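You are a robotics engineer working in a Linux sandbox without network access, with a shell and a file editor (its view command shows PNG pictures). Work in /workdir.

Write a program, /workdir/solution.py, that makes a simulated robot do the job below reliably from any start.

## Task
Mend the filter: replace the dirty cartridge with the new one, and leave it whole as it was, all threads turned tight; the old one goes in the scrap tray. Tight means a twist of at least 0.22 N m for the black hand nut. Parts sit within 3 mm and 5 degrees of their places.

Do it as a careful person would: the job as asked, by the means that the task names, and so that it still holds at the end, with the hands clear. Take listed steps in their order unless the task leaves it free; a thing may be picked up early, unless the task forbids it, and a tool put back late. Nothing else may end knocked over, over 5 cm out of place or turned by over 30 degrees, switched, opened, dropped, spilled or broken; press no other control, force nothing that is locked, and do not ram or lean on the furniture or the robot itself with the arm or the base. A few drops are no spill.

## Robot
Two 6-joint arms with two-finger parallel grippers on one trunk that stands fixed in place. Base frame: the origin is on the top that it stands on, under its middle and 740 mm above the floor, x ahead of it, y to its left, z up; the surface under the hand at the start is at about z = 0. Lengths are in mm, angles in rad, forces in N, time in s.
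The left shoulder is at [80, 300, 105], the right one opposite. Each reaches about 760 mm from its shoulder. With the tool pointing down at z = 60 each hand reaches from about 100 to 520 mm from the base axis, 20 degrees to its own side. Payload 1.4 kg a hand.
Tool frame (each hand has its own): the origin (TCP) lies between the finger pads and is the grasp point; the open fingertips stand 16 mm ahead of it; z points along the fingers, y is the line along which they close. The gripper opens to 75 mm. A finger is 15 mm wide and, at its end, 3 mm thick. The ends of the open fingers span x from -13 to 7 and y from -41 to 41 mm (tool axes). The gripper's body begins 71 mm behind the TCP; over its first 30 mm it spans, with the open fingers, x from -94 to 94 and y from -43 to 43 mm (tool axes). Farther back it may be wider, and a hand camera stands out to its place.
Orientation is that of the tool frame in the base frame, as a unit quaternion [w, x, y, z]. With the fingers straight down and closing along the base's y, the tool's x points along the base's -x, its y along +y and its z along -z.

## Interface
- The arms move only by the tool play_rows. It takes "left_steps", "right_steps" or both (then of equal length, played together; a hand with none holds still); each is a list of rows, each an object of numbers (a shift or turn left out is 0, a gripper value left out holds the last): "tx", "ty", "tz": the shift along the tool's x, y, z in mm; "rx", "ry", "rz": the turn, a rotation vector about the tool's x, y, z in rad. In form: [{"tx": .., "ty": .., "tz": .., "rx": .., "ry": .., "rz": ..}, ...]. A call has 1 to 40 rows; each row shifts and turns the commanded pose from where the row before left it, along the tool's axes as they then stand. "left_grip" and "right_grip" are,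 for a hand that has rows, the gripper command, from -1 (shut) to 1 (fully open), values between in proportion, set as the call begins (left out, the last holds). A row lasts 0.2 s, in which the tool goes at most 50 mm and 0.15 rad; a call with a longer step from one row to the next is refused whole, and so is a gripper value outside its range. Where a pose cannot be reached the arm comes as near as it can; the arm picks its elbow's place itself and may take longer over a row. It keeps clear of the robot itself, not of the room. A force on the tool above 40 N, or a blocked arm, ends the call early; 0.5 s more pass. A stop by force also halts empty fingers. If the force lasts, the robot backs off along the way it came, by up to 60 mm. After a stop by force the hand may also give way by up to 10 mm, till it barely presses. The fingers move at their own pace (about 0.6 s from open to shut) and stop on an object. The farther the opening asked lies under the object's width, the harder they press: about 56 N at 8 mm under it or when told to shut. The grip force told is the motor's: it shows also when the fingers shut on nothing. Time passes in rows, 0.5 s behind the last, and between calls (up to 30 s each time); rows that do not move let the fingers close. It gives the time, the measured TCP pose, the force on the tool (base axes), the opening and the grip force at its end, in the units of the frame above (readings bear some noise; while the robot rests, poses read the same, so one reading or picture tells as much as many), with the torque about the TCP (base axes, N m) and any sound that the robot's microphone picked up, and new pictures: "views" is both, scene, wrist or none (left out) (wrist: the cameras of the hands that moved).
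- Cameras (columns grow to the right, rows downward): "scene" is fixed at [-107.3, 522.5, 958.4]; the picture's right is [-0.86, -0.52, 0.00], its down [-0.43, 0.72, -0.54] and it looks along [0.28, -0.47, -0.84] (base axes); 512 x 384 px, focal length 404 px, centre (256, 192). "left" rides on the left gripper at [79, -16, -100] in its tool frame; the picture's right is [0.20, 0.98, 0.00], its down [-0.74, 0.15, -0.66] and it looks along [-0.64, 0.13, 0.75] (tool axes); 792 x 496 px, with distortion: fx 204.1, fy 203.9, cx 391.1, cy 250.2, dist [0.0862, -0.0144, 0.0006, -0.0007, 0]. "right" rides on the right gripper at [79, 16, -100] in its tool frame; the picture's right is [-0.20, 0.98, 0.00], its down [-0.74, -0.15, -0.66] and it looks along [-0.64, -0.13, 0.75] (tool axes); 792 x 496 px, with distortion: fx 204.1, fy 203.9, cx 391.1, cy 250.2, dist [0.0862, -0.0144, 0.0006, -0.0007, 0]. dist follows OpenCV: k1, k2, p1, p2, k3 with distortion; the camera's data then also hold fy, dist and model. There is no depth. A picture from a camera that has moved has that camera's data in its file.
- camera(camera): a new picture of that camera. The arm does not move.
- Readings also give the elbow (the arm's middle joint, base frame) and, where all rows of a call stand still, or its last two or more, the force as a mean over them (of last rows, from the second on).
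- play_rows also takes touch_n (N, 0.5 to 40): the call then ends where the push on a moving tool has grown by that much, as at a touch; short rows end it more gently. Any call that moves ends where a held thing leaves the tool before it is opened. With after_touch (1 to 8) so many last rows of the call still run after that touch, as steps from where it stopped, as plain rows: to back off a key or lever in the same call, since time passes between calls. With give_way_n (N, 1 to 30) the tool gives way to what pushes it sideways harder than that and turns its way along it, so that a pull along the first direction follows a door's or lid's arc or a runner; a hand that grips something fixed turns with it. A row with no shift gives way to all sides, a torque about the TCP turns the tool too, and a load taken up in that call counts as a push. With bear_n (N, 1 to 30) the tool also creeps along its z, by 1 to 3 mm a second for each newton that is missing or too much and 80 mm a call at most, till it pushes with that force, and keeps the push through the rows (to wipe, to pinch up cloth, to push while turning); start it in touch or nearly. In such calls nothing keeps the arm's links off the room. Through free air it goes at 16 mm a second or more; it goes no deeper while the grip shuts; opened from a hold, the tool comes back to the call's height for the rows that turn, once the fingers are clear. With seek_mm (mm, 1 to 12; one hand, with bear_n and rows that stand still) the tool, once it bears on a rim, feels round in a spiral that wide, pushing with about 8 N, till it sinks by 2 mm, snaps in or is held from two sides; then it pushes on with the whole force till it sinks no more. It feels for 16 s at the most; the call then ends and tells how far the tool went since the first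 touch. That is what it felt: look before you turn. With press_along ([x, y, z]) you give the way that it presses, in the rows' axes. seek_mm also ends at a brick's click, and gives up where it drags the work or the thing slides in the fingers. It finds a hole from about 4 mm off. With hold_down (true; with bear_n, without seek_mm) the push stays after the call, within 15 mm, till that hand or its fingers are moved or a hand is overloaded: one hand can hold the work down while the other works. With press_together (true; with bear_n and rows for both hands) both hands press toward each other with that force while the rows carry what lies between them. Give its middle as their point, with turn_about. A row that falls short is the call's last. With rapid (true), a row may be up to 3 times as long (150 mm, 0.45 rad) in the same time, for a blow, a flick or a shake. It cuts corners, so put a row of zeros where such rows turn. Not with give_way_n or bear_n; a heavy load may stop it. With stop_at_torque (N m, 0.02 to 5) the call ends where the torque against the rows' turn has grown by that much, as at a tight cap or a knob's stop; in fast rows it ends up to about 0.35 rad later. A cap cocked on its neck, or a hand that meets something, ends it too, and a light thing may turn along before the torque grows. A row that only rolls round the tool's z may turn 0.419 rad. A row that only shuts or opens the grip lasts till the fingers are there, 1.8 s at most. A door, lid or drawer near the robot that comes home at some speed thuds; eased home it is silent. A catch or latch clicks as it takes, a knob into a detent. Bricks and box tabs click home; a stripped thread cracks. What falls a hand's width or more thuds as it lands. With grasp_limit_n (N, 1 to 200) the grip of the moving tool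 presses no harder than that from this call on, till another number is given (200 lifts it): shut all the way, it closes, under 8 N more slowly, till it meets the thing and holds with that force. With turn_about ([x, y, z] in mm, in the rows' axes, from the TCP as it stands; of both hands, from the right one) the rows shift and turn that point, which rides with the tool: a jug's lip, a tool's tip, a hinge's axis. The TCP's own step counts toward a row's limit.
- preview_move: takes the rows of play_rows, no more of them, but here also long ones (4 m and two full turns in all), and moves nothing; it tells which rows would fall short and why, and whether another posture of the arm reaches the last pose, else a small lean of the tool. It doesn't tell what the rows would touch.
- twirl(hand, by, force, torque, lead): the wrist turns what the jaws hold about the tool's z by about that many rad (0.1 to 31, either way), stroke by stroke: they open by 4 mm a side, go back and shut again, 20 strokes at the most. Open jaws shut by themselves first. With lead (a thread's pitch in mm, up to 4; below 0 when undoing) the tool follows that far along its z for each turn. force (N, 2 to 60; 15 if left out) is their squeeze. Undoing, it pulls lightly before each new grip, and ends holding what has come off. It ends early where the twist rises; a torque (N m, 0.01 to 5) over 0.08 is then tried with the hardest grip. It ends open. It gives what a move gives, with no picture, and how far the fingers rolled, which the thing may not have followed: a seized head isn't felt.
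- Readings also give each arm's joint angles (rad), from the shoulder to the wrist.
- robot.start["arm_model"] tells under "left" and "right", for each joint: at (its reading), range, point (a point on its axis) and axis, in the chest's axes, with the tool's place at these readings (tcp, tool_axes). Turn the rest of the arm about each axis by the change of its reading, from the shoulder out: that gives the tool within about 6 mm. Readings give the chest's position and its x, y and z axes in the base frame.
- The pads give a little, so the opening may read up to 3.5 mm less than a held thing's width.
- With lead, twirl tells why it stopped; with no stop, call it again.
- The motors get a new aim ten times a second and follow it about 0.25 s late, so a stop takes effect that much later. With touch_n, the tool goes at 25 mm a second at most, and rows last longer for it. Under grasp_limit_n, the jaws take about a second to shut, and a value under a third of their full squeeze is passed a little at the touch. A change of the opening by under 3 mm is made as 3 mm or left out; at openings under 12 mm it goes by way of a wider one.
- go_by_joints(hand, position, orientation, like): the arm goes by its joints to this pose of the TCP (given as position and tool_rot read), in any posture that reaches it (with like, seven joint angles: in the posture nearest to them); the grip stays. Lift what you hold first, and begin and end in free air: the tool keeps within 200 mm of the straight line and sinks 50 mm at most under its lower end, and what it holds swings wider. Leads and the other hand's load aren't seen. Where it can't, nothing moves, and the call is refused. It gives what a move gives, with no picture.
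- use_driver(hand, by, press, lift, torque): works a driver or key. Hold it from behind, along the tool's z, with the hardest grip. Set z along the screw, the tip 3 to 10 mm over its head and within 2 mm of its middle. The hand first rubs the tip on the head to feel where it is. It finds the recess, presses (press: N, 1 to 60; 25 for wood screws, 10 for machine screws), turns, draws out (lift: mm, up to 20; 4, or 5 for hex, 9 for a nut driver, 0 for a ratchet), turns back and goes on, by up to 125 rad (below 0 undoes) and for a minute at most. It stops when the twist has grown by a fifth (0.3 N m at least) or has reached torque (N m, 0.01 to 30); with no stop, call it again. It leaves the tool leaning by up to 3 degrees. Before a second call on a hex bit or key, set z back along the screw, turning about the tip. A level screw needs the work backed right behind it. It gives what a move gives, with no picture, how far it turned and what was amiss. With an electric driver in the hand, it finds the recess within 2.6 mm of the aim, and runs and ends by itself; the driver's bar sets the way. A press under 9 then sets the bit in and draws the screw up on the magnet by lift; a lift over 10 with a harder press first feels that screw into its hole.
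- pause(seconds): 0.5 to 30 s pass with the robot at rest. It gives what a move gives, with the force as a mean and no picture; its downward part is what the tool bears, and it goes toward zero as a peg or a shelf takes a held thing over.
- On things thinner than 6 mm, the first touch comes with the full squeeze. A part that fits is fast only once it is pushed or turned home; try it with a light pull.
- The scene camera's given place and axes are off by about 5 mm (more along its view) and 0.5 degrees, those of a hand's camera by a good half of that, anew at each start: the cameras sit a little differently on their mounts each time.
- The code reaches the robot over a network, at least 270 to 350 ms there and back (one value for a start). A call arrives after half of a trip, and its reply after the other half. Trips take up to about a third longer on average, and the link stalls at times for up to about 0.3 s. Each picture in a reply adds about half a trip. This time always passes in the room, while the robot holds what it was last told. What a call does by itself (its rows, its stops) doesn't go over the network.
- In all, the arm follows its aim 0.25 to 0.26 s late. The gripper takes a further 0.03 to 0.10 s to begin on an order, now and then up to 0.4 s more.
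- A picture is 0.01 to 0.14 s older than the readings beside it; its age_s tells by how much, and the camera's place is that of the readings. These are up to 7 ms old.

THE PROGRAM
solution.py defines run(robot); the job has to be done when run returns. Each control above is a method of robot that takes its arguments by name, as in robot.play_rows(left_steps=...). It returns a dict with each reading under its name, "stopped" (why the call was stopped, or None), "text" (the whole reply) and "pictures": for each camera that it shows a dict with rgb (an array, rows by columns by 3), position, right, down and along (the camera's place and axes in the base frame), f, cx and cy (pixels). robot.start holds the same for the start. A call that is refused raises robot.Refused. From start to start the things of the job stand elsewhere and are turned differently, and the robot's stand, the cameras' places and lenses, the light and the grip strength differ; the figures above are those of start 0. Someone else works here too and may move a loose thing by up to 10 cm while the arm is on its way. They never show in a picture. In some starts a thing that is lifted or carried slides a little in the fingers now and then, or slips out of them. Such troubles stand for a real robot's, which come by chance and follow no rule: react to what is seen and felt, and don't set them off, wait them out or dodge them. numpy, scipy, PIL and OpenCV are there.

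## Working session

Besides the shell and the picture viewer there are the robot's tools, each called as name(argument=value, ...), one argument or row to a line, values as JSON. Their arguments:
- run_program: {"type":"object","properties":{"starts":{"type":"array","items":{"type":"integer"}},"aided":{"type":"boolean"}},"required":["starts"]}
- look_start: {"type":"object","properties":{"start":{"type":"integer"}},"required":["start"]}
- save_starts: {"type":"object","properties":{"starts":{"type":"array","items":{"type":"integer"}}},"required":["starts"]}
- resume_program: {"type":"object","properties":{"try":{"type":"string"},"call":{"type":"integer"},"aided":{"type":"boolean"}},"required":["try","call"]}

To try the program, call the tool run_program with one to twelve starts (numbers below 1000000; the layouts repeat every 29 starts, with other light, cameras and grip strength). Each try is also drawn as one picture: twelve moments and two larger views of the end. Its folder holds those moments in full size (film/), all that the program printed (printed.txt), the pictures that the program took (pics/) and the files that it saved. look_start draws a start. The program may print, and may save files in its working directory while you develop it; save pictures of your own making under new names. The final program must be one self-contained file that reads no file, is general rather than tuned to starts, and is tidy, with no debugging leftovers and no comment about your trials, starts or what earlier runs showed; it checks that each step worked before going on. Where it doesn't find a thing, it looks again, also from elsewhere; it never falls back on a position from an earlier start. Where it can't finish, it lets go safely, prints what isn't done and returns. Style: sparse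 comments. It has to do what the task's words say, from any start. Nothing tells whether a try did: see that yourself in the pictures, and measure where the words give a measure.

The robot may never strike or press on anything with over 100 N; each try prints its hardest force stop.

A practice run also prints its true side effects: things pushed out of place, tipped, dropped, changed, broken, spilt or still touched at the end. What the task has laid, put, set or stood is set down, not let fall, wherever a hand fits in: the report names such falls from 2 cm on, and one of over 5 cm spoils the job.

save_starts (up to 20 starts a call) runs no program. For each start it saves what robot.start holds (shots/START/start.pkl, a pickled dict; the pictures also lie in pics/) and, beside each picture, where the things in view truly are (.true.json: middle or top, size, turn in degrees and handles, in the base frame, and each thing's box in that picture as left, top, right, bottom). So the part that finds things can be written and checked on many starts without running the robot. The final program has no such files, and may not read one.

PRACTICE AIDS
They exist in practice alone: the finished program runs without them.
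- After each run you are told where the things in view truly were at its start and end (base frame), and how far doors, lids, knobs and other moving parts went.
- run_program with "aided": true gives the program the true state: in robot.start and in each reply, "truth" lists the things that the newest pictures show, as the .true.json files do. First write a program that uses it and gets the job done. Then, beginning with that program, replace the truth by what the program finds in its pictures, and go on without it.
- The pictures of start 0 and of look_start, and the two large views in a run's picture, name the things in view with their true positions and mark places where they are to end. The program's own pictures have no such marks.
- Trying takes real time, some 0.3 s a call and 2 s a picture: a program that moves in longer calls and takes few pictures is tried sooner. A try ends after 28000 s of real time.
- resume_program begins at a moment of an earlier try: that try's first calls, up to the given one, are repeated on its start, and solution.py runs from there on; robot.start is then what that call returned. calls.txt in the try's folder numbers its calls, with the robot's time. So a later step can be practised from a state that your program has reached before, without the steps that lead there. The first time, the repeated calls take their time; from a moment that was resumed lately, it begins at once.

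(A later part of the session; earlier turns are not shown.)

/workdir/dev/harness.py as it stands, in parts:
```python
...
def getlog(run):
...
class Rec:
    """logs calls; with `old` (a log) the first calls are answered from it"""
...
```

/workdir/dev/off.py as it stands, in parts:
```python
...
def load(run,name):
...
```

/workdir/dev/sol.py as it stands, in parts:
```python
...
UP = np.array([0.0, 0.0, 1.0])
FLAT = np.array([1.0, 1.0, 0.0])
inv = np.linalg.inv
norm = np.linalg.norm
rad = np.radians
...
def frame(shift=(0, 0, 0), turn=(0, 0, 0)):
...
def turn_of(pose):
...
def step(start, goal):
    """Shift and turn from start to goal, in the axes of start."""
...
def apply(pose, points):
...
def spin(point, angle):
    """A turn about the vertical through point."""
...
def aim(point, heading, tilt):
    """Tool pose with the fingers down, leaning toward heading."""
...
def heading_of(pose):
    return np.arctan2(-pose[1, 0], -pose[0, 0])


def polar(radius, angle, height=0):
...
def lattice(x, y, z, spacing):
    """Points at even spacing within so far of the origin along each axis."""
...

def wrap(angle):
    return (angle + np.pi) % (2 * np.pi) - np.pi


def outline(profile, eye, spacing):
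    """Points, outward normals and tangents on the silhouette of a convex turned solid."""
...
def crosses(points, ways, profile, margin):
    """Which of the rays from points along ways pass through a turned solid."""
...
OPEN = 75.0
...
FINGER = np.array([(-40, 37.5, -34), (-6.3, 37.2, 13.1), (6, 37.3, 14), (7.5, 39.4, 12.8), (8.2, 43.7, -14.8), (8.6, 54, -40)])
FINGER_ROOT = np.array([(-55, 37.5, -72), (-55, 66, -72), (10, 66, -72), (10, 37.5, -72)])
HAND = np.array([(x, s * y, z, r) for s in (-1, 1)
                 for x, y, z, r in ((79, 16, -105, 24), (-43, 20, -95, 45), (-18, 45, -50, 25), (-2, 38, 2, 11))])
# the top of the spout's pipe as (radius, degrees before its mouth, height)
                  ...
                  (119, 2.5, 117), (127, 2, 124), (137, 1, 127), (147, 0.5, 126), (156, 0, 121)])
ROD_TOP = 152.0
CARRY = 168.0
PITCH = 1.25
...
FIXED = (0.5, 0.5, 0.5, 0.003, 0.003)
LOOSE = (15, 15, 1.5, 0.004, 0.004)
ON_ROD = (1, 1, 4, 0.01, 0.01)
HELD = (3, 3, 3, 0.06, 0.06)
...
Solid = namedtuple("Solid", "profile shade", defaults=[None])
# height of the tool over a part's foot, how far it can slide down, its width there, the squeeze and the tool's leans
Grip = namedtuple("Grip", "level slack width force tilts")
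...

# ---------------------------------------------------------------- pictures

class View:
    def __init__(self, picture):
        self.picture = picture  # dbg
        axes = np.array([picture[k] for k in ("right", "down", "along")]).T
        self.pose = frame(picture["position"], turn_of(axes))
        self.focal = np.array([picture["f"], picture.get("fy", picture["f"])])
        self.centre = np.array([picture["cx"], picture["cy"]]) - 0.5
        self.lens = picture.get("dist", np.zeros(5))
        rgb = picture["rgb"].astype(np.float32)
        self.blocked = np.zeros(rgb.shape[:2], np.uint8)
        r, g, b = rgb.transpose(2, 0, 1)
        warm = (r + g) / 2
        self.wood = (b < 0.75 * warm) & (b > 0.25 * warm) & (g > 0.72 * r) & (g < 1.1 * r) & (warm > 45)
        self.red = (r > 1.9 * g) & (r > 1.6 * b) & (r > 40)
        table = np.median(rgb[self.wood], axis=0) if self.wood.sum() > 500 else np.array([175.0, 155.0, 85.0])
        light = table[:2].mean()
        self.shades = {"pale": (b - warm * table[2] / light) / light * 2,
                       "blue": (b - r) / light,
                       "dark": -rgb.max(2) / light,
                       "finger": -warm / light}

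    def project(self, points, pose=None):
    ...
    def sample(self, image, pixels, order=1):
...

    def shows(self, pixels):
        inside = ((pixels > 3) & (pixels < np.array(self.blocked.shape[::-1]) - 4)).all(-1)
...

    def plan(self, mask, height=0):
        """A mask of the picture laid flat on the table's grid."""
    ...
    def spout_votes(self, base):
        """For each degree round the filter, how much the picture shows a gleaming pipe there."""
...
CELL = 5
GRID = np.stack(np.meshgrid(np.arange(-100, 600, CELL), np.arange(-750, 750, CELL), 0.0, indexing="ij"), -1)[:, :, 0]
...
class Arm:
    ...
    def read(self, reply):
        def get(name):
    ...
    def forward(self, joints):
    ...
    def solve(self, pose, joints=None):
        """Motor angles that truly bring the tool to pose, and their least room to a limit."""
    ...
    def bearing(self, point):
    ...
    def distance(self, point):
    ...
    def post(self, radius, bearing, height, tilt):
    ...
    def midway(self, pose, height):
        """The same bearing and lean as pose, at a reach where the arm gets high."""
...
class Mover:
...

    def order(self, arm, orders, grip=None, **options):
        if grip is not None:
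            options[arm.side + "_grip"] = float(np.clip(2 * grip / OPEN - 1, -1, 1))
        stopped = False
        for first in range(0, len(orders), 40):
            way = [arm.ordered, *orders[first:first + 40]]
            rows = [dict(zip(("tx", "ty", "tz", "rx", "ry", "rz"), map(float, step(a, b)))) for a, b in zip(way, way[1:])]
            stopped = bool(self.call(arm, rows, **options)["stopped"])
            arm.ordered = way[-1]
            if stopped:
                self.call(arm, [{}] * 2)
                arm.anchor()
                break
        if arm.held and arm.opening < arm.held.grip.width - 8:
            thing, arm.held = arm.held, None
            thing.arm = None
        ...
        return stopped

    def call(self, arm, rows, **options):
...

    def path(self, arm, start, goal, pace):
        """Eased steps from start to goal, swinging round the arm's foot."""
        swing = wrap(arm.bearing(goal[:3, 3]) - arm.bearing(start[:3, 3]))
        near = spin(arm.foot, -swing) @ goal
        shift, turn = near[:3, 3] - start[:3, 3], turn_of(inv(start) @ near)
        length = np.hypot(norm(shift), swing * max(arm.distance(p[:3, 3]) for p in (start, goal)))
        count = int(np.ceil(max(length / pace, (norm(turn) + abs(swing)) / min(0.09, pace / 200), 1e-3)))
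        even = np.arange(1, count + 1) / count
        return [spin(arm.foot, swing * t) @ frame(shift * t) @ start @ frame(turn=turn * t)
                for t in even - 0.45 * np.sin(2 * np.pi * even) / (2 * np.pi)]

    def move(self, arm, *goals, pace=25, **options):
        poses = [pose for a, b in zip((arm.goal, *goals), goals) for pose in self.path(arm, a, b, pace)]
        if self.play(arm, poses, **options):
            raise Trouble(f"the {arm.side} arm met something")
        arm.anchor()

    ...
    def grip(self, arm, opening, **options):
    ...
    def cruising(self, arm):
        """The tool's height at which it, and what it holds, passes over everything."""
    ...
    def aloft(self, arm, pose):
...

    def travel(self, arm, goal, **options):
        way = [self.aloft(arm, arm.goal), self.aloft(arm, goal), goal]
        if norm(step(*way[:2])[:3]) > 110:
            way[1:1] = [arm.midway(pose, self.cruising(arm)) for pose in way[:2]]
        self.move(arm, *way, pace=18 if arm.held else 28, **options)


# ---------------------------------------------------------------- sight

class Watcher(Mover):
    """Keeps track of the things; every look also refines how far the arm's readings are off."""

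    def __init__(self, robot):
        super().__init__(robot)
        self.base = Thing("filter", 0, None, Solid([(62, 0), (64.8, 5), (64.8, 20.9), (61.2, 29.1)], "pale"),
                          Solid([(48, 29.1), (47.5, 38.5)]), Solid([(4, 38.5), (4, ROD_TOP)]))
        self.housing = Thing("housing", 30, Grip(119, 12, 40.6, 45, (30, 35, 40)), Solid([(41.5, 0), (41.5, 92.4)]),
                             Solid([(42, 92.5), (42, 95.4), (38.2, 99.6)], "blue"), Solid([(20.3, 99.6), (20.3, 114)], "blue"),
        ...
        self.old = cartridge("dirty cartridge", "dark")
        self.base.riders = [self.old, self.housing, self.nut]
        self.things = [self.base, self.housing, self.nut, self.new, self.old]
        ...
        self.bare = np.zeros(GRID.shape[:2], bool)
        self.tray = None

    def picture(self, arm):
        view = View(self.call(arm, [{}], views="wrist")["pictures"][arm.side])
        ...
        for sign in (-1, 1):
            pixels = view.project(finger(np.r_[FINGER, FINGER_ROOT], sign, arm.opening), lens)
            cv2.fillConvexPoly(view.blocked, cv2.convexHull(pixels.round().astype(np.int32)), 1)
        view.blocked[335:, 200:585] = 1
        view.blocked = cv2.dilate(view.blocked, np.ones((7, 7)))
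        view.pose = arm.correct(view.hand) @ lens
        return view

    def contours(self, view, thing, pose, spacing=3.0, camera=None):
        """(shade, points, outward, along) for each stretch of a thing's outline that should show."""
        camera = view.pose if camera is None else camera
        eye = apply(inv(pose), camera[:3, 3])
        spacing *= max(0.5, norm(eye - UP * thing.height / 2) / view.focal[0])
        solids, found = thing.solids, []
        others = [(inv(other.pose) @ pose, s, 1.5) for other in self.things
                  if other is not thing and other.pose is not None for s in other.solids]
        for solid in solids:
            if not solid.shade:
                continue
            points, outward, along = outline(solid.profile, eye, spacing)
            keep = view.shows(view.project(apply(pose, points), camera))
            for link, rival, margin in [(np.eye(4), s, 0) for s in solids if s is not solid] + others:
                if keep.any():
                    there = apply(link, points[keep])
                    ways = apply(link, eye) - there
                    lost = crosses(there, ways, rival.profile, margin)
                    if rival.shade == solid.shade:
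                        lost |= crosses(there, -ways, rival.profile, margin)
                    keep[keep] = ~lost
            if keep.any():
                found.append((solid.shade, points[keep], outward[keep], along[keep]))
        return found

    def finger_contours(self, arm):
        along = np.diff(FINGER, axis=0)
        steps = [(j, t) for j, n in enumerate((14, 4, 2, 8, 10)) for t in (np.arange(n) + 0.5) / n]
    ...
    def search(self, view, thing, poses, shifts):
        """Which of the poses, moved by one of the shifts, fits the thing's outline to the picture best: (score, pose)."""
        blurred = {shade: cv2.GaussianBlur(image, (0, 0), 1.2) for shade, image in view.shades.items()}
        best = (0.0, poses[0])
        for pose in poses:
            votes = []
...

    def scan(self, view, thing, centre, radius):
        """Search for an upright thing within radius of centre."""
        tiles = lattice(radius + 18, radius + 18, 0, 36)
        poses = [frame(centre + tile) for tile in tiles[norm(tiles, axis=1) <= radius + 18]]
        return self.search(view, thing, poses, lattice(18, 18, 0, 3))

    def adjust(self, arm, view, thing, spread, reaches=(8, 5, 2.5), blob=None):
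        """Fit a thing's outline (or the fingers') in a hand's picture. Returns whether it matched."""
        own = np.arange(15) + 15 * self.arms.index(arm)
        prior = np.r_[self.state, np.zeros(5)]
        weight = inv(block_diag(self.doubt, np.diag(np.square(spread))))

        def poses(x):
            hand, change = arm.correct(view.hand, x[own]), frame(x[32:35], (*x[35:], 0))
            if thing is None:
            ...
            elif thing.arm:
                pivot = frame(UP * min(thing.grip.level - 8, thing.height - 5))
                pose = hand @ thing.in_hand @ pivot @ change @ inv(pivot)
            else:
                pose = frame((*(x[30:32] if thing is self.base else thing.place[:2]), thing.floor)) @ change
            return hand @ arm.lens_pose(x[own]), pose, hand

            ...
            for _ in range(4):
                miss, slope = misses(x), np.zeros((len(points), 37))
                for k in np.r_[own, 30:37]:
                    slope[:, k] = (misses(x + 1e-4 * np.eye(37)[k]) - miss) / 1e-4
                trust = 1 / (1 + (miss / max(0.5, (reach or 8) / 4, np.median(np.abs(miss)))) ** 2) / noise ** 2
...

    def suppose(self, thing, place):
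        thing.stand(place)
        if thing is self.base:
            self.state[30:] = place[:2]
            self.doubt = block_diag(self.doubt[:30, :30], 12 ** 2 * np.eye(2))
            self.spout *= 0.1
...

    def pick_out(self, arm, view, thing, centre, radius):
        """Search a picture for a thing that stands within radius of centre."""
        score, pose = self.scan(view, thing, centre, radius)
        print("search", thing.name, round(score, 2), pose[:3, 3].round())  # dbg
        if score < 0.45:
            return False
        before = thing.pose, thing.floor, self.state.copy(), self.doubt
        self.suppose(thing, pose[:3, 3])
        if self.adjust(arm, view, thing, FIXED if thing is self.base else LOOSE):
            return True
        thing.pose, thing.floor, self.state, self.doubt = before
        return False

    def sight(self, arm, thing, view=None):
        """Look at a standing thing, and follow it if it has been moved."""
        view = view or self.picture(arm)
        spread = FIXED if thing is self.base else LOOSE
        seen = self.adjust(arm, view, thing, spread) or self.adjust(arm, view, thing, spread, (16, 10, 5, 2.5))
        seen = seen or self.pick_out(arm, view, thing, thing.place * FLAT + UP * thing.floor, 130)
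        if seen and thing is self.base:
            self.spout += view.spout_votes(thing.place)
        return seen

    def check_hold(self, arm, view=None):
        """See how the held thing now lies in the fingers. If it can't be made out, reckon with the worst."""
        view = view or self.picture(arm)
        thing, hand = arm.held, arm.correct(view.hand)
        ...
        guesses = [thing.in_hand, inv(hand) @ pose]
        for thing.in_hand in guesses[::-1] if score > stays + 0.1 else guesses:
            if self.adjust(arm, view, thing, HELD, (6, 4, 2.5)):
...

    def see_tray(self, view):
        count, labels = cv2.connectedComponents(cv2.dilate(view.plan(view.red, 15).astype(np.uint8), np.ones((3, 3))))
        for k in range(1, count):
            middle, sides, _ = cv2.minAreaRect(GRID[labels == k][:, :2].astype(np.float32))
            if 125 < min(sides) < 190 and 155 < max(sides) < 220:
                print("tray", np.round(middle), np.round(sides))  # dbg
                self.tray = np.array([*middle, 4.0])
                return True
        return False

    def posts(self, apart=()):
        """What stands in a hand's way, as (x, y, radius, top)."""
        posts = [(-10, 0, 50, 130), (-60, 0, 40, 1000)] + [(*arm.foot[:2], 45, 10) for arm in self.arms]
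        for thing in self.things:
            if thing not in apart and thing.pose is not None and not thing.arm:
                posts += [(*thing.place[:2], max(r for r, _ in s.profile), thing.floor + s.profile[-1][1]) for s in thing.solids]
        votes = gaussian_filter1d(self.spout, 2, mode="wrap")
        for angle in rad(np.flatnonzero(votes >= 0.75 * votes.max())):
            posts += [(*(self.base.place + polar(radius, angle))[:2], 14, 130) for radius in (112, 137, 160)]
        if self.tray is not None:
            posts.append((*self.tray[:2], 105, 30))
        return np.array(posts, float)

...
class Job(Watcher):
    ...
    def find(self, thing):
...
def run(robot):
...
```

View /tmp/z.png

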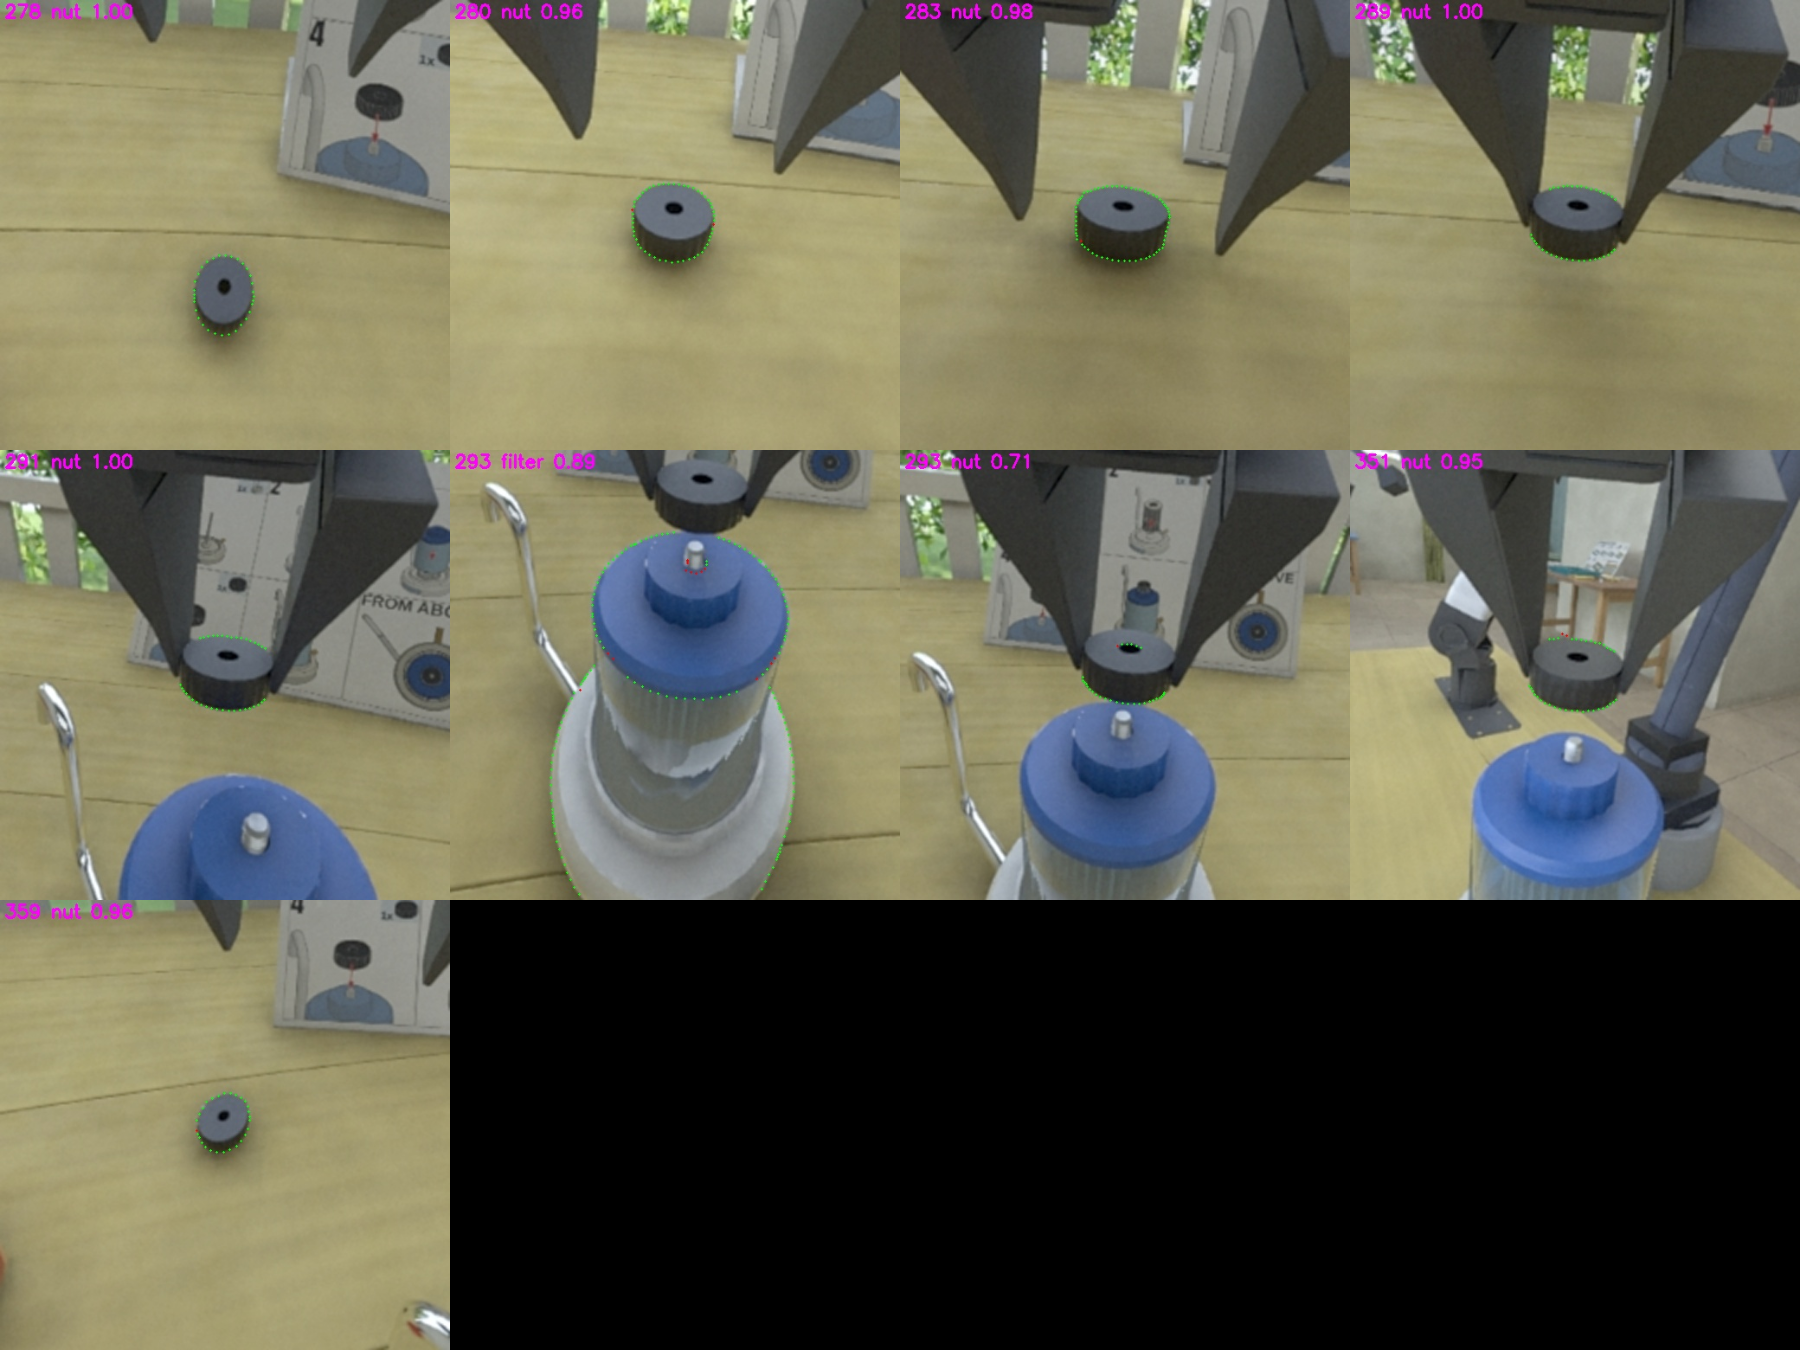

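```bash
cd /workdir/dev; cp sol.py sol_016.py; cat > /tmp/leaf.py <<'E'
import sys; sys.path.insert(0,'/workdir/dev')
from harness import *
L=getlog(sys.argv[1]); last=None
for n,(name,k,r) in enumerate(L):
    for t in r.get('truth') or []:
        if t['name']=='leaflet':
            v=(t['centre'],t['yaw'],t['tilt'])
            if v!=last: print(n,v,t.get('size')); last=v
E
for r in 016_start13 016_start15 016_start19 016_start24 016_start6 016_start8; do echo $r; python /tmp/leaf.py $r; done
cat > dump.py <<'E'
import sys; sys.path.insert(0,'/workdir/dev')
import sol_016; sys.modules['sol']=sol_016
import wrap,pickle,io,contextlib,numpy as np
from harness import *
out=[]
J=wrap.Job; J.out='/tmp/dbg'; depth=[0]
def hook(op):
    old=getattr(J,op)
    def f(s,*a):
        view=[x for x in a if isinstance(x,sol_016.View)]
        arm=[x for x in a if isinstance(x,sol_016.Arm)]; arm=arm[0] if arm else s.busy
        th=[x for x in a if isinstance(x,sol_016.Thing)]
        d=dict(op=op,n=s.robot.n+(not view),state=s.state.copy(),doubt=s.doubt.copy(),side=arm.side,thing=th[0].name if th else None,held=arm.held and arm.held.name,
               things={t.name:dict(pose=t.pose,in_hand=t.in_hand,taken=t.taken,seat=t.seat,floor=t.floor) for t in s.things},riders=[t.name for t in s.base.riders],guess=a[-1] if op=='level_on_rod' else None,tray=s.tray,truths=dict(s.robot.truths))
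        depth[0]+=1
        try: r=old(s,*a)
        finally: depth[0]-=1
        d['result']=r; d['after']={t.name:dict(pose=t.pose,in_hand=t.in_hand) for t in s.things}; d['truths']=dict(s.robot.truths)
        if not depth[0]: out.append(d)
        return r
    setattr(J,op,f)
for op in ('check_hold','sight','level_on_rod','see_tray'): hook(op)
with contextlib.redirect_stdout(io.StringIO()):
    try: sol_016.run(Rec(None,getlog(sys.argv[1])))
    except End: pass
pickle.dump(out,open(f'/tmp/cases_{sys.argv[1]}.pkl','wb')); print(sys.argv[1],len(out))
E
(for r in 016_start13 016_start15 016_start19; do python dump.py $r; done) & (for r in 016_start24 016_start6 016_start8; do python dump.py $r; done); wait
```

```text
016_start13
0 ([446.0, -38.0, 133.0], -84.0, 0) [420.0, 193.0, 265.0]
133 ([445.0, -40.0, 133.0], -84.0, 0) [420.0, 193.0, 265.0]
135 ([445.0, -41.0, 133.0], -84.0, 0) [420.0, 193.0, 265.0]
016_start15
0 ([516.0, -27.0, 133.0], -101.0, 0) [420.0, 193.0, 265.0]
016_start19
0 ([488.0, -24.0, 133.0], -73.0, 0) [420.0, 193.0, 265.0]
016_start24
0 ([503.0, -38.0, 133.0], -82.0, 0) [420.0, 193.0, 265.0]
016_start6
0 ([513.0, 40.0, 133.0], -75.0, 0) [420.0, 193.0, 265.0]
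016_start8
0 ([497.0, 22.0, 133.0], -76.0, 0) [420.0, 193.0, 265.0]
016_start13 78
016_start24 77
016_start6 56
016_start15 166
016_start8 48Traceback (most recent call last):
  File "/workdir/dev/dump.py", line 24, in <module>
    try: sol_016.run(Rec(None,getlog(sys.argv[1])))
         ~~~~~~~~~~~^^^^^^^^^^^^^^^^^^^^^^^^^^^^^^^
  File "/workdir/dev/sol_016.py", line 1212, in run
    job.mend()
    ~~~~~~~~^^
  File "/workdir/dev/sol_016.py", line 771, in mend
    self.transfer(*self.steps[0][:2])
    ~~~~~~~~~~~~~^^^^^^^^^^^^^^^^^^^^
  File "/workdir/dev/sol_016.py", line 780, in transfer
    way(thing.arm, thing)
    ~~~^^^^^^^^^^^^^^^^^^
  File "/workdir/dev/sol_016.py", line 1177, in screw_on
    self.regrip(arm, tilt, heading + 1, look=count % 5 == 0)
    ~~~~~~~~~~~^^^^^^^^^^^^^^^^^^^^^^^^^^^^^^^^^^^^^^^^^^^^^
  File "/workdir/dev/sol_016.py", line 1132, in regrip
    level = self.level_on_rod(arm, self.nut, self.nut.seat)
  File "/workdir/dev/dump.py", line 16, in f
    try: r=old(s,*a)
           ~~~^^^^^^
  File "/workdir/dev/sol_016.py", line 721, in level_on_rod
    riders, pose, view = self.base.riders, thing.pose, self.picture(arm)
                                                       ~~~~~~~~~~~~^^^^^
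  File "/workdir/dev/sol_016.py", line 539, in picture
    view = View(self.call(arm, [{}], views="wrist")["pictures"][arm.side])
                ~~~~~~~~~~~~~~~~~~~~~~~~~~~~~~~~~~~~~~~~~~~~~~~^^^^^^^^^^
KeyError: 'left'
```

```bash
cd /workdir; sed -n 138,160p runs/016_start13/printed.txt | cut -c1-200; python - <<'E'
import sys; sys.path.insert(0,'/workdir/dev')
from harness import *
L=getlog('016_start13')
for n,(name,k,r) in enumerate(L[:136]):
    if any(t['name']=='leaflet' for t in r.get('truth') or []): print(n,end=' ')
E
cd dev; python pics.py 2 016_start13:130,133,135,17; grep -n "^spot" ../runs/016_start13/printed.txt
```

```text
119   see nut n 37 match 0.89 med 0.13 surprise 1 at [149.   41.9 176.6] tilt [-0.9  0.2] truth [149.0, 46.0, 184.0] 176.0 0 
120 t339 l 2  p [149.3  41.5 197.2] h1.01 F [-1.2  1.8 -2.8] M [ 0.03 -0.03 -0.02] w 35.0 29.1 
121 t340 l 1  p [149.5  41.8 188.5] h1.02 F [-0.1  2.8 -2.2] M [-0.01  0.   -0.04] w 35.0 29.2 
spot [364. 238.   0.] 251.93005870391457 43.51937731647419
hold 0.7 0.7 [ 4.56 -0.69 -3.01 -0.01 -0.06 -0.  ]
122   see nut n 38 match 1.00 med 0.08 surprise 0 at [150.7  41.  167.6] tilt [ 0.1 -0.4] truth [150.0, 45.0, 175.0] 166.0 1 
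123 t345 l 10 {'touch_n': 8} p [191.5  60.3 188.3] h1.01 F [-0.6  3.1 -3.9] M [-0.02  0.   -0.01] w 35.0 29.6 
124 t353 l 36  p [362.2 239.5  81.6] h0.00 F [-0.6 -0.3  1. ] M [-0.02  0.   -0.02] w 35.0 29.6 
125 t355 l 7 {'touch_n': 10} p [362.3 239.3  49.5] h-0.00 F [-0.6 -0.8  0.4] M [0.01 0.03 0.01] w 35.0 29.6 
hold 0.74 0.73 [ 2.02 -0.15 -1.07  0.    0.02 -0.  ]
126   see nut n 38 match 1.00 med 0.04 surprise 0 at [363.  238.6  29. ] tilt [ 0.6 -0.1] truth [367.0, 240.0, 40.0] 31.0 1 
127 t358 l 2 {'touch_n': 10} p [362.3 239.   40.3] h0.00 F [ 1.6  0.5 -0.2] M [0.04 0.01 0.01] w 35.0 29.4 
128 t360 l 10 {'touch_n': 5} p [363.8 237.3  18. ] h0.00 F [-0.1  0.6  0.6] M [0.02 0.03 0.  ] w 35.0 29.3 stopped in row 10 (left hand): the force on the tool changed by as much as was asked; the com
129 t362 l 2  p [363.8 237.3  18. ] h0.00 F [-0.4 -0.3  1. ] M [-0.03 -0.01  0.  ] w 35.0 29.1 
130 t363 l 2 {'touch_n': 5} p [363.6 237.2  18. ] h0.00 F [-2.9  1.  -0.3] M [ 0.01 -0.02 -0.03] w 35.0 29.3 stopped in row 2 (left hand): the force on the tool changed by as much as was asked; the co
131 t364 l 2  p [363.6 237.2  18. ] h0.00 F [-3.  -0.1  0.3] M [-0.01  0.   -0.03] w 35.0 29.3 
132 t366 l 2 {'grip': 1.0} p [363.7 237.4  18.2] h0.00 F [ 0.1  0.9 -0.1] M [ 0.02  0.01 -0.02] w 75.0 0.1 
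133 t368 l 5  p [363.6 238.1  61.1] h-0.00 F [-0.2  1.2 -2.2] M [-0.09 -0.05  0.05] w 75.0 0.1 
134   see nut n 55 match 0.96 med 0.19 surprise 1 at [364.3 237.3  -1.6] tilt [ 0. -0.] truth [369.0, 239.0, 9.0] 0.0 0 
==== STEP take off the housing call 134
take housing left [151.  41.  30.] tilt 35.0 turn 0.0 merit 39 spout 64
135 t375 l 23 {'grip': 1.0} p [147.8  47.  201.7] h0.00 F [ 0.2 -1.3  0.2] M [ 0.03 -0.02 -0.02] w 75.0 0.0 
136   see filter n 136 match 0.89 med 0.31 surprise 1 at [151.7  40.5   0.4] tilt [-0.  0.] truth [150.0, 45.0, 87.0] 30.0 0 
0 1 2 3 4 5 6 7 8 9 10 11 12 13 14 15 16 17 18 19 20 21 22 23 24 25 26 27 28 29 30 31 32 33 34 35 36 37 38 39 40 41 42 43 44 45 46 47 48 49 50 51 52 53 54 55 56 57 58 59 60 61 62 63 64 65 66 67 68 69 70 71 72 73 74 75 76 77 78 79 80 81 82 83 84 85 86 87 88 89 90 91 92 93 94 95 96 97 98 99 100 101 102 103 104 105 106 107 108 109 110 111 112 113 114 115 116 117 118 119 120 121 122 123 124 125 126 127 128 129 130 131 132 133 134 135 141:spot [364. 238.   0.] 251.93005870391457 43.51937731647419
171:spot [ 78. 559.   0.] 292.1265171228554 45.0Traceback (most recent call last):
  File "/workdir/dev/pics.py", line 10, in <module>
    ims+=[np.zeros_like(ims[0])]*(-len(ims)%n)
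                        ~~~^^^
IndexError: list index out of range
```

View /workdir/runs/016_start13/film.png

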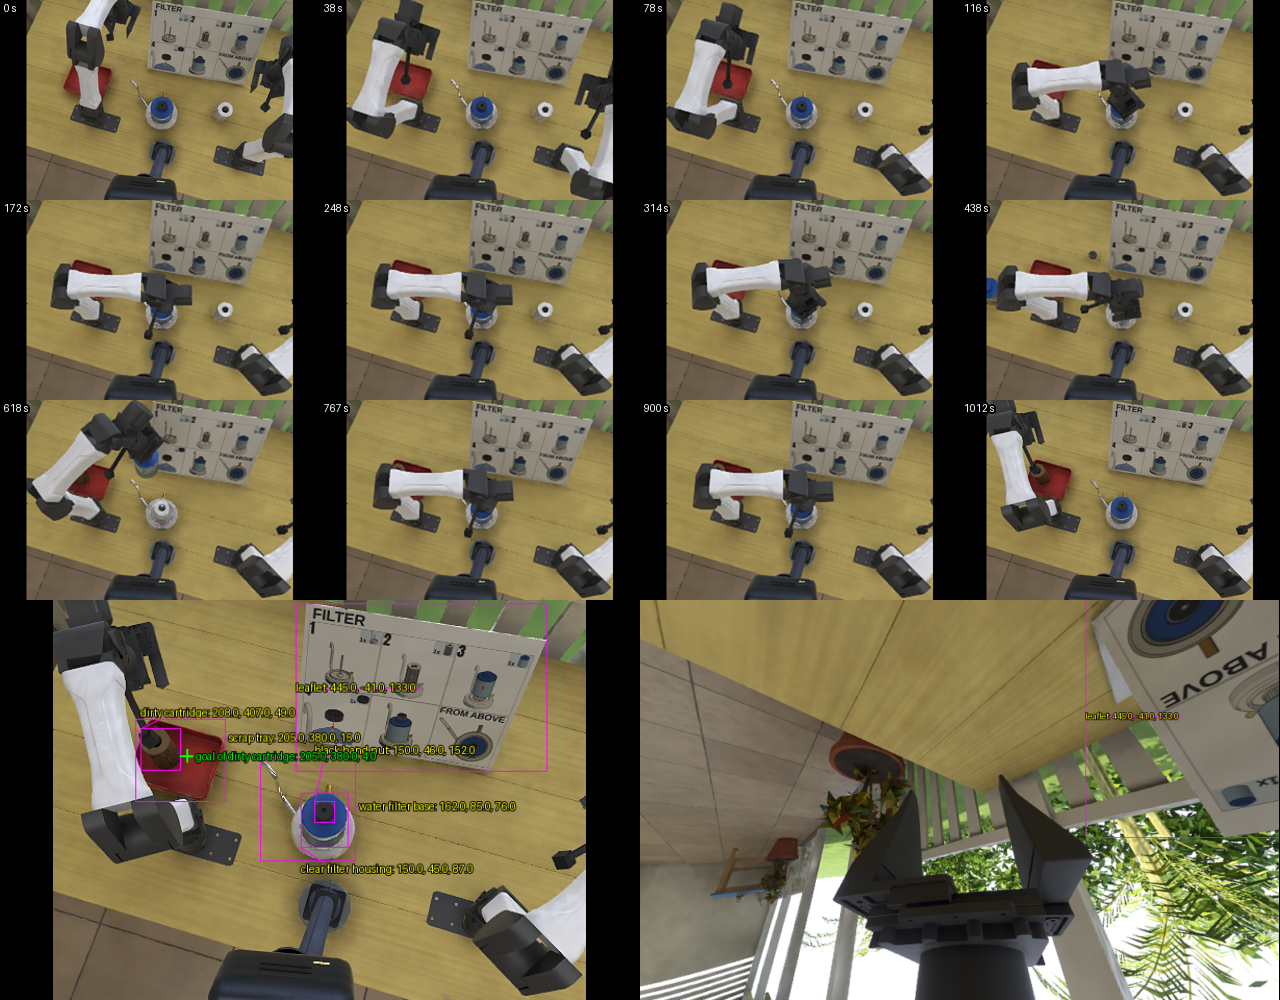

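```bash
cd /workdir/dev; cat > /tmp/ed1.py <<'E'
s=open('/workdir/dev/sol.py').read()
def R(a,b,n=1):
    global s
    assert s.count(a)==n,(s.count(a),a)
    s=s.replace(a,b)
def between(a,b,new):
    global s
    assert s.count(a)==1,(s.count(a),a)
    i=s.index(a); j=s.index(b,i); s=s[:i]+new+s[j:]

R('''    return np.arctan2(-pose[1, 0], -pose[0, 0])
''','''    return np.arctan2(-pose[0, 1], pose[1, 1])


def tilt_of(pose):
    return np.arctan2(-pose[2, 0], -pose[2, 2])


def is_plain(tilt):
    """Whether the arm can go high and far with the tool at this lean."""
    return 0 < tilt < 0.75
''')
R('''def wrap(angle):
    return (angle + np.pi) % (2 * np.pi) - np.pi
''','''def wrap(angle, period=2 * np.pi):
    return (angle + period / 2) % period - period / 2
''')
R('''(-18, 45, -50, 25), (-2, 38, 2, 11))])''','''(-18, 45, -50, 25), (-2, 38, 2, 11),
                                    (-43, 0, -160, 45), (-43, 0, -225, 45))])''')
R("ON_ROD = (1, 1, 4, 0.01, 0.01)","ON_ROD = (1.5, 1.5, 4, 0.02, 0.02)")
between('''# height of the tool over a part's foot''','''# ---------------------------------------------------------------- pictures''','''# height of the tool over a part's foot, how far it can slide down, its width there, the squeeze,
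# and the tool's leans (degrees, best first) for taking it when it stands and when it has fallen
Grip = namedtuple("Grip", "level slack width force standing fallen")


def finger(points, sign, opening):
    return (points - (0, (OPEN - opening) / 2, 0)) * (1, sign, 1)


def hole(radius, height):
    return Solid([(radius, height - 0.01), (radius, height + 0.01)], "hole")


class Thing:
    """A turned part that stands, is held, or rides on the filter's base.

    Its pose is an upright frame under its middle, also when it has fallen over by pitch quarter turns.
    """

    def __init__(self, name, home, grip, *solids, pitches=(0, 1), period=2 * np.pi):
        self.name, self.home, self.seat, self.grip, self.own = name, home, home, grip, solids
        self.pitches, self.period = pitches, period
        self.height = max(s.profile[-1][1] for s in solids)
        self.radius = max(r for s in solids for r, _ in s.profile)
        self.pose = self.arm = self.taken = self.in_hand = None
        self.well_held = self.tumbled = False
        self.floor = self.pitch = 0
        self.riders = []

    @property
    def solids(self):
        housed = max(self.riders, key=lambda rider: rider.radius, default=None)
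        return [*self.own] + [Solid([(r, z + rider.seat) for r, z in s.profile],
                                    s.shade if rider is housed or rider.seat > housed.seat else None)
                              for rider in self.riders for s in rider.own]

    @property
    def body(self):
        """The frame of its solids within its pose."""
        middle = self.radius if self.pitch == 1 else self.height / 2
        return frame(UP * middle, (0, self.pitch * np.pi / 2, 0)) @ frame(-UP * self.height / 2)

    @property
    def place(self):
        return self.pose[:3, 3]

    @property
    def slide(self):
        """How far it has slid down in the fingers."""
        return max(0, inv(self.in_hand)[2, 3] - inv(self.taken)[2, 3])

    @property
    def lean(self):
        return tilt_of(inv(self.in_hand))

    def stand(self, place, yaw=0):
        self.pose, self.floor, self.arm = frame(place, UP * yaw), place[2], None

    def facing(self, heading, tilt):
        """The heading nearest to the given one from which the hand can take it."""
        if self.pitch != 1 or self.arm:
            return heading
        return heading + wrap(heading_of(self.pose) + np.pi * (tilt > 0) - heading, self.period)

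    def grasp(self, place, heading, tilt):
        """The tool's pose for taking the thing where it stands or lies."""
        within = frame(place)
        if self.pitch == 1:
            back = np.pi * (tilt > 0)
            within = frame(place, UP * (self.facing(heading, tilt) - back)) @ self.body
            heading, tilt = back, tilt - np.copysign(np.pi / 2, tilt)
        level = self.grip.level + 15 * (np.cos(abs(tilt) - 0.47) - 1)
        return within @ aim(polar(-np.clip(8 * np.tan(tilt), -5, 5), heading, level), heading, tilt)

    def carried(self, place, heading):
        """The tool's pose that holds the thing upright at place, as it now lies in the fingers."""
        pose = frame(place) @ inv(self.in_hand)
        return spin(place, heading - heading_of(pose)) @ pose


def cartridge(name, shade, fallen, *holes):
    return Thing(name, 30, Grip(72, 35, 55, 25, (15, 20, 25, 30, 35, 40), fallen), Solid([(28.5, 0), (28.5, 5)], shade),
                 Solid([(27.6, 5), (27.6, 85)], shade), Solid([(28.5, 85), (28.5, 90)], shade), *holes, period=np.pi)


''')
R('''                       "dark": -rgb.max(2) / light,
''','''                       "dark": -rgb.max(2) / light,
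                       "hole": -rgb.max(2) / light,
''')
R('''    def shows(self, pixels):''','''    def block(self, points, pose=None):
        """Leave out of account what the hull of these points covers."""
        hull = cv2.convexHull(self.project(points, pose).round().astype(np.int32))
        cv2.fillConvexPoly(self.blocked, hull, 1)
        cv2.polylines(self.blocked, [hull], True, 1, 6)

    def shows(self, pixels):''')
R('''            pixels = view.project(finger(np.r_[FINGER, FINGER_ROOT], sign, arm.opening), lens)
            cv2.fillConvexPoly(view.blocked, cv2.convexHull(pixels.round().astype(np.int32)), 1)
        view.blocked[335:, 200:585] = 1
        view.blocked = cv2.dilate(view.blocked, np.ones((7, 7)))
''','''            view.block(finger(np.r_[FINGER, FINGER_ROOT], sign, arm.opening), lens)
        view.blocked[332:, 197:588] = 1
''')
R('''    def order(self, arm, orders, grip=None, **options):
        if grip is not None:
            options[arm.side + "_grip"] = float(np.clip(2 * grip / OPEN - 1, -1, 1))
        stopped = False
        for first in range(0, len(orders), 40):
            way = [arm.ordered, *orders[first:first + 40]]
            rows = [dict(zip(("tx", "ty", "tz", "rx", "ry", "rz"), map(float, step(a, b)))) for a, b in zip(way, way[1:])]
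            stopped = bool(self.call(arm, rows, **options)["stopped"])
            arm.ordered = way[-1]
''','''    def order(self, arm, orders, grip=None, **options):
        if grip is not None:
            options[arm.side + "_grip"] = float(np.clip(2 * grip / OPEN - 1, -1, 1))
        way, stopped = [arm.ordered], False
        for goal in orders:
            shift, turn = np.split(step(way[-1], goal), 2)
            count = 1 + int(max(norm(shift) / 48, norm(turn) / 0.145))
            way += [way[-1] @ frame(shift * k / count, turn * k / count) for k in range(1, count + 1)]
        for first in range(0, len(way) - 1, 40):
            part = way[first:first + 41]
            rows = [dict(zip(("tx", "ty", "tz", "rx", "ry", "rz"), map(float, step(a, b)))) for a, b in zip(part, part[1:])]
            stopped = bool(self.call(arm, rows, **options)["stopped"])
            arm.ordered = part[-1]
''')
between('''    def path(self, arm, start, goal, pace):''','''    def move(self''','''    def path(self, arm, start, goal, pace):
        """Eased steps from start to goal: the tool swings round the arm's foot and turns as the joints turn it."""
        swing = wrap(arm.bearing(goal[:3, 3]) - arm.bearing(start[:3, 3]))
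        near = spin(arm.foot, -swing) @ goal
        shift, turn = near[:3, 3] - start[:3, 3], turn_of(inv(start) @ near)
        length = np.hypot(norm(shift), swing * max(arm.distance(p[:3, 3]) for p in (start, goal)))
        count = int(np.ceil(max(length / pace, (norm(turn) + abs(swing)) / min(0.09, pace / 200), 1e-3)))
        even = np.arange(1, count + 1) / count
        first, last = (arm.solve(pose)[0] + arm.errors[:6] for pose in (start, goal))
        poses = []
        for t in even - 0.45 * np.sin(2 * np.pi * even) / (2 * np.pi):
            poses.append(arm.forward(first + t * (last - first)))
            poses[-1][:3, 3] = apply(spin(arm.foot, swing * t), start[:3, 3] + shift * t)
        return [*poses[:-1], goal]

''')
between('''    def travel(self, arm, goal, **options):''','''# ---------------------------------------------------------------- sight''','''    def travel(self, arm, goal, **options):
        def plain(pose):
            if arm.held or is_plain(tilt_of(pose)):
                return pose
            return arm.post(np.clip(arm.distance(pose[:3, 3]), 200, 400), arm.bearing(pose[:3, 3]), 200, rad(30))

        way = [self.aloft(arm, arm.goal), self.aloft(arm, goal)]
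        if norm(step(*way)[:3]) > 110:
            ends = [plain(pose) for pose in way]
            way[1:1] = [ends[0], *(arm.midway(pose, self.cruising(arm)) for pose in ends), ends[1]]
        self.move(arm, *way, goal, pace=18 if arm.held else 28, **options)


''')
between('''        self.housing = Thing("housing"''','''        self.base.riders = [self.old''','''        self.housing = Thing("housing", 30, Grip(119, 12, 40.6, 45, (30, 35, 40), (-45, 45, -35, 35, -25, -10)),
                             Solid([(41.5, 0), (41.5, 92.4)]), Solid([(42, 92.5), (42, 95.4), (38.2, 99.6)], "blue"),
                             Solid([(20.3, 99.6), (20.3, 114)], "blue"), hole(4.6, 114))
        self.nut = Thing("nut", 144, Grip(20, 12, 34.5, 30, (18, 22, 26), (-45, 45)), Solid([(10, 0), (10, 4.9)], "dark"),
                         Solid([(17.1, 4.9), (17.1, 17)], "dark"), hole(4.2, 0), hole(4.2, 17), pitches=(0, 1, 2))
        self.new = cartridge("new cartridge", "pale", (-45, 45, -35, 35, -25), hole(13, 0), hole(13, 90))
        self.old = cartridge("dirty cartridge", "dark", (20, 30, 40))
''')
R('''        self.tray = None

    def picture''','''        self.tray = self.tray_rim = None

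    def picture''')
between('''        camera = view.pose if camera is None else camera
        eye''','''    def finger_contours''','''        camera = view.pose if camera is None else camera
        body, solids, found = thing.body, thing.solids, []
        pose = pose @ body
        eye = apply(inv(pose), camera[:3, 3])
        spacing *= max(0.5, norm(eye - UP * thing.height / 2) / view.focal[0])
        others = [(inv(other.pose @ other.body) @ pose, s, 1.5) for other in self.things
                  if other is not thing and other.pose is not None for s in other.solids]
        for solid in solids:
            if not solid.shade:
                continue
            points, outward, along = outline(solid.profile, eye, spacing)
            keep = view.shows(view.project(apply(pose, points), camera))
            for link, rival, margin in [(np.eye(4), s, 0) for s in solids if s is not solid] + others:
                if keep.any() and rival.shade != "hole":
                    there = apply(link, points[keep])
                    ways = apply(link, eye) - there
                    lost = crosses(there, ways, rival.profile, margin)
                    if rival.shade == solid.shade:
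                        lost |= crosses(there, -ways, rival.profile, margin)
                    keep[keep] = ~lost
            if keep.any():
                found.append((solid.shade, apply(body, points[keep]), *(d[keep] @ body[:3, :3].T for d in (outward, along))))
        return found

''')
R('''        best = (0.0, poses[0])
''','''        best = (0.0, np.eye(4))
''')
between('''    def scan(self, view''','''    def adjust(self''','''    def scan(self, view, thing, centre, radius):
        """Search within radius of centre for a thing at its present pitch: (score, pose)."""
        tiles = lattice(radius + 18, radius + 18, 0, 36)
        tiles = centre + tiles[norm(tiles, axis=1) <= radius + 18]
        yaws = nudges = [0]
        if thing.pitch == 1:
            pixels = view.project(tiles[:, None] + lattice(24, 24, 0, 6) + UP * thing.radius)
            tiles = tiles[(view.shows(pixels) & ~view.sample(view.wood, pixels, 0)).sum(1) > 2]
            yaws, nudges = np.arange(0, thing.period, rad(15)), rad(np.arange(-12, 13, 2))
        rough = self.search(view, thing, [frame(tile, UP * yaw) for tile in tiles for yaw in yaws], lattice(18, 18, 0, 3))[1]
        return self.search(view, thing, [rough @ frame(turn=UP * nudge) for nudge in nudges], lattice(8, 8, 0, 1))

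''')
R('''        prior = np.r_[self.state, np.zeros(5)]
        weight = inv(block_diag(self.doubt, np.diag(np.square(spread))))
''','''        prior = np.r_[self.state, np.zeros(6)]
        weight = inv(block_diag(self.doubt, np.diag(np.square([*spread, 0.1 if thing and thing.pitch == 1 else 1e-3]))))
''')
R("frame(x[32:35], (*x[35:], 0))","frame(x[32:35], x[35:])")
R('''                pose = frame((*(x[30:32] if thing is self.base else thing.place[:2]), thing.floor)) @ change
''','''                place = x[30:32] if thing is self.base else thing.place[:2]
                pose = frame((*place, thing.floor), UP * heading_of(thing.pose)) @ change
''')
R("pivot = frame(UP * min(thing.grip.level - 8, thing.height - 5))","pivot = frame(apply(thing.body, UP * min(thing.grip.level - 8, thing.height - 5)))")
R("np.zeros((len(points), 37))","np.zeros((len(points), 38))")
R("np.r_[own, 30:37]","np.r_[own, 30:38]")
R("np.eye(37)[k]","np.eye(38)[k]")
R('''    def suppose(self, thing, place):
        thing.stand(place)
        if thing is self.base:
            self.state[30:] = place[:2]
''','''    def suppose(self, thing, pose):
        thing.stand(pose[:3, 3], heading_of(pose))
        if thing is self.base:
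            self.state[30:] = pose[:2, 3]
''')
between('''    def pick_out(self, arm''','''    def check_hold''','''    def pick_out(self, arm, view, thing, centre, radius):
        """Search a picture for a thing within radius of centre; one that has tumbled may lie in any way."""
        before = thing.pose, thing.floor, thing.pitch, self.state.copy(), self.doubt
        finds = []
        for thing.pitch in thing.pitches if thing.tumbled else [thing.pitch]:
            finds.append((*self.scan(view, thing, centre, radius), thing.pitch))
        print("search", thing.name, [(round(float(a), 2), p[:2, 3].round().tolist(), round(np.degrees(heading_of(p))), k) for a, p, k in finds])  # dbg
        score, pose, thing.pitch = max(finds, key=lambda find: find[0])
        if score > 0.45:
            self.suppose(thing, pose)
            if self.adjust(arm, view, thing, FIXED if thing is self.base else LOOSE):
                return True
        thing.pose, thing.floor, thing.pitch, self.state, self.doubt = before
        return False

    def sight(self, arm, thing, view=None):
        """Look at a thing on the table, and follow it if it has been moved."""
        view = view or self.picture(arm)
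        spread = FIXED if thing is self.base else LOOSE
        seen = not thing.tumbled and any(self.adjust(arm, view, thing, spread, r) for r in ((8, 5, 2.5), (16, 10, 5, 2.5)))
        seen = seen or self.pick_out(arm, view, thing, thing.place * FLAT + UP * thing.floor, 130)
        if seen and thing is self.base:
            self.spout += view.spout_votes(thing.place)
        return seen

''')
R("if score > stays + 0.1 else guesses","if score > max(stays + 0.1, 0.6) else guesses")
between('''    def see_tray(self, view):''','''    def posts(self''','''    def see_tray(self, view):
        """Match the tray's shape to the red in a picture, which may show only a part of it."""
        for arm in self.arms:
            if arm.held:
                view.block(apply(arm.held.pose @ arm.held.body, outline(arm.held.own[0].profile, UP, 8)[0]))
        red = view.plan(view.red, 15).astype(np.float32)
        votes = 2 * red - view.plan(np.ones_like(view.red), 15)
        cells = np.stack(np.mgrid[-30:31, -30:31, :1], -1)[:, :, 0] * CELL
        best = (0, None)
        for yaw in rad(np.arange(0, 180, 6)):
            beyond = (np.abs(apply(frame(turn=-UP * yaw), cells))[..., :2] - TRAY).max(-1)
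            inside, around = (beyond < 0).astype(np.float32), ((beyond > 15) & (beyond < 35)).astype(np.float32)
            scores = (cv2.filter2D(votes, -1, inside) - cv2.filter2D(red, -1, around)) / inside.sum()
            middle = GRID[np.unravel_index(scores.argmax(), scores.shape)]
            best = max(best, (scores.max(), frame(middle + UP * 4, UP * yaw)), key=lambda b: b[0])
        print("tray", round(float(best[0]), 2), best[1] is not None and (best[1][:2, 3].round(), round(np.degrees(heading_of(best[1])))))  # dbg
        if best[0] > 0.4:
            self.tray = best[1]
        return best[0] > 0.4

''')
R("self.tray = self.tray_rim = None","self.tray = None")
R('''ROD_TOP = 152.0
''','''TRAY = np.array([85, 70])
ROD_TOP = 152.0
''')
R('''            posts.append((*self.tray[:2], 105, 30))
''','''            rim = [(*TRAY * way / np.abs(way).max(), 0) for way in polar(1, rad(np.arange(0, 360, 15)))[:, :2]]
            posts += [(x, y, 8, 30) for x, y, _ in apply(self.tray, rim)]
''')
open('/workdir/dev/sol.py','w').write(s)
E
python /tmp/ed1.py; python - <<'E'
import json,glob
for k in (0,1,2,3,4,5):
    T={t['name']:t for t in json.load(open(glob.glob(f'/workdir/shots/{k}/pics/*scene*.true.json')[0]))['things']}
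    print(T.get('scrap tray'))
E
```

```text
{'name': 'scrap tray', 'centre': [255.0, 380.0, 15.0], 'size': [170.0, 140.0, 30.0], 'yaw': -90.0, 'tilt': 0, 'foot_top_z': [0.0, 30.0], 'box': [113, 258, 201, 347]}
{'name': 'scrap tray', 'centre': [255.0, 230.0, 15.0], 'size': [170.0, 140.0, 30.0], 'yaw': -90.0, 'tilt': 0, 'foot_top_z': [0.0, 30.0], 'box': [269, 169, 320, 201]}
{'name': 'scrap tray', 'centre': [255.0, 430.0, 15.0], 'size': [170.0, 140.0, 30.0], 'yaw': -90.0, 'tilt': 0, 'foot_top_z': [0.0, 30.0], 'box': [135, 233, 204, 296]}
{'name': 'scrap tray', 'centre': [255.0, 230.0, 15.0], 'size': [170.0, 140.0, 30.0], 'yaw': -90.0, 'tilt': 0, 'foot_top_z': [0.0, 30.0], 'box': [51, 255, 170, 340]}
{'name': 'scrap tray', 'centre': [205.0, 380.0, 15.0], 'size': [170.0, 140.0, 30.0], 'yaw': -90.0, 'tilt': 0, 'foot_top_z': [0.0, 30.0], 'box': [73, 178, 164, 259]}
{'name': 'scrap tray', 'centre': [255.0, 430.0, 15.0], 'size': [170.0, 140.0, 30.0], 'yaw': -90.0, 'tilt': 0, 'foot_top_z': [0.0, 30.0], 'box': [74, 220, 167, 308]}
```

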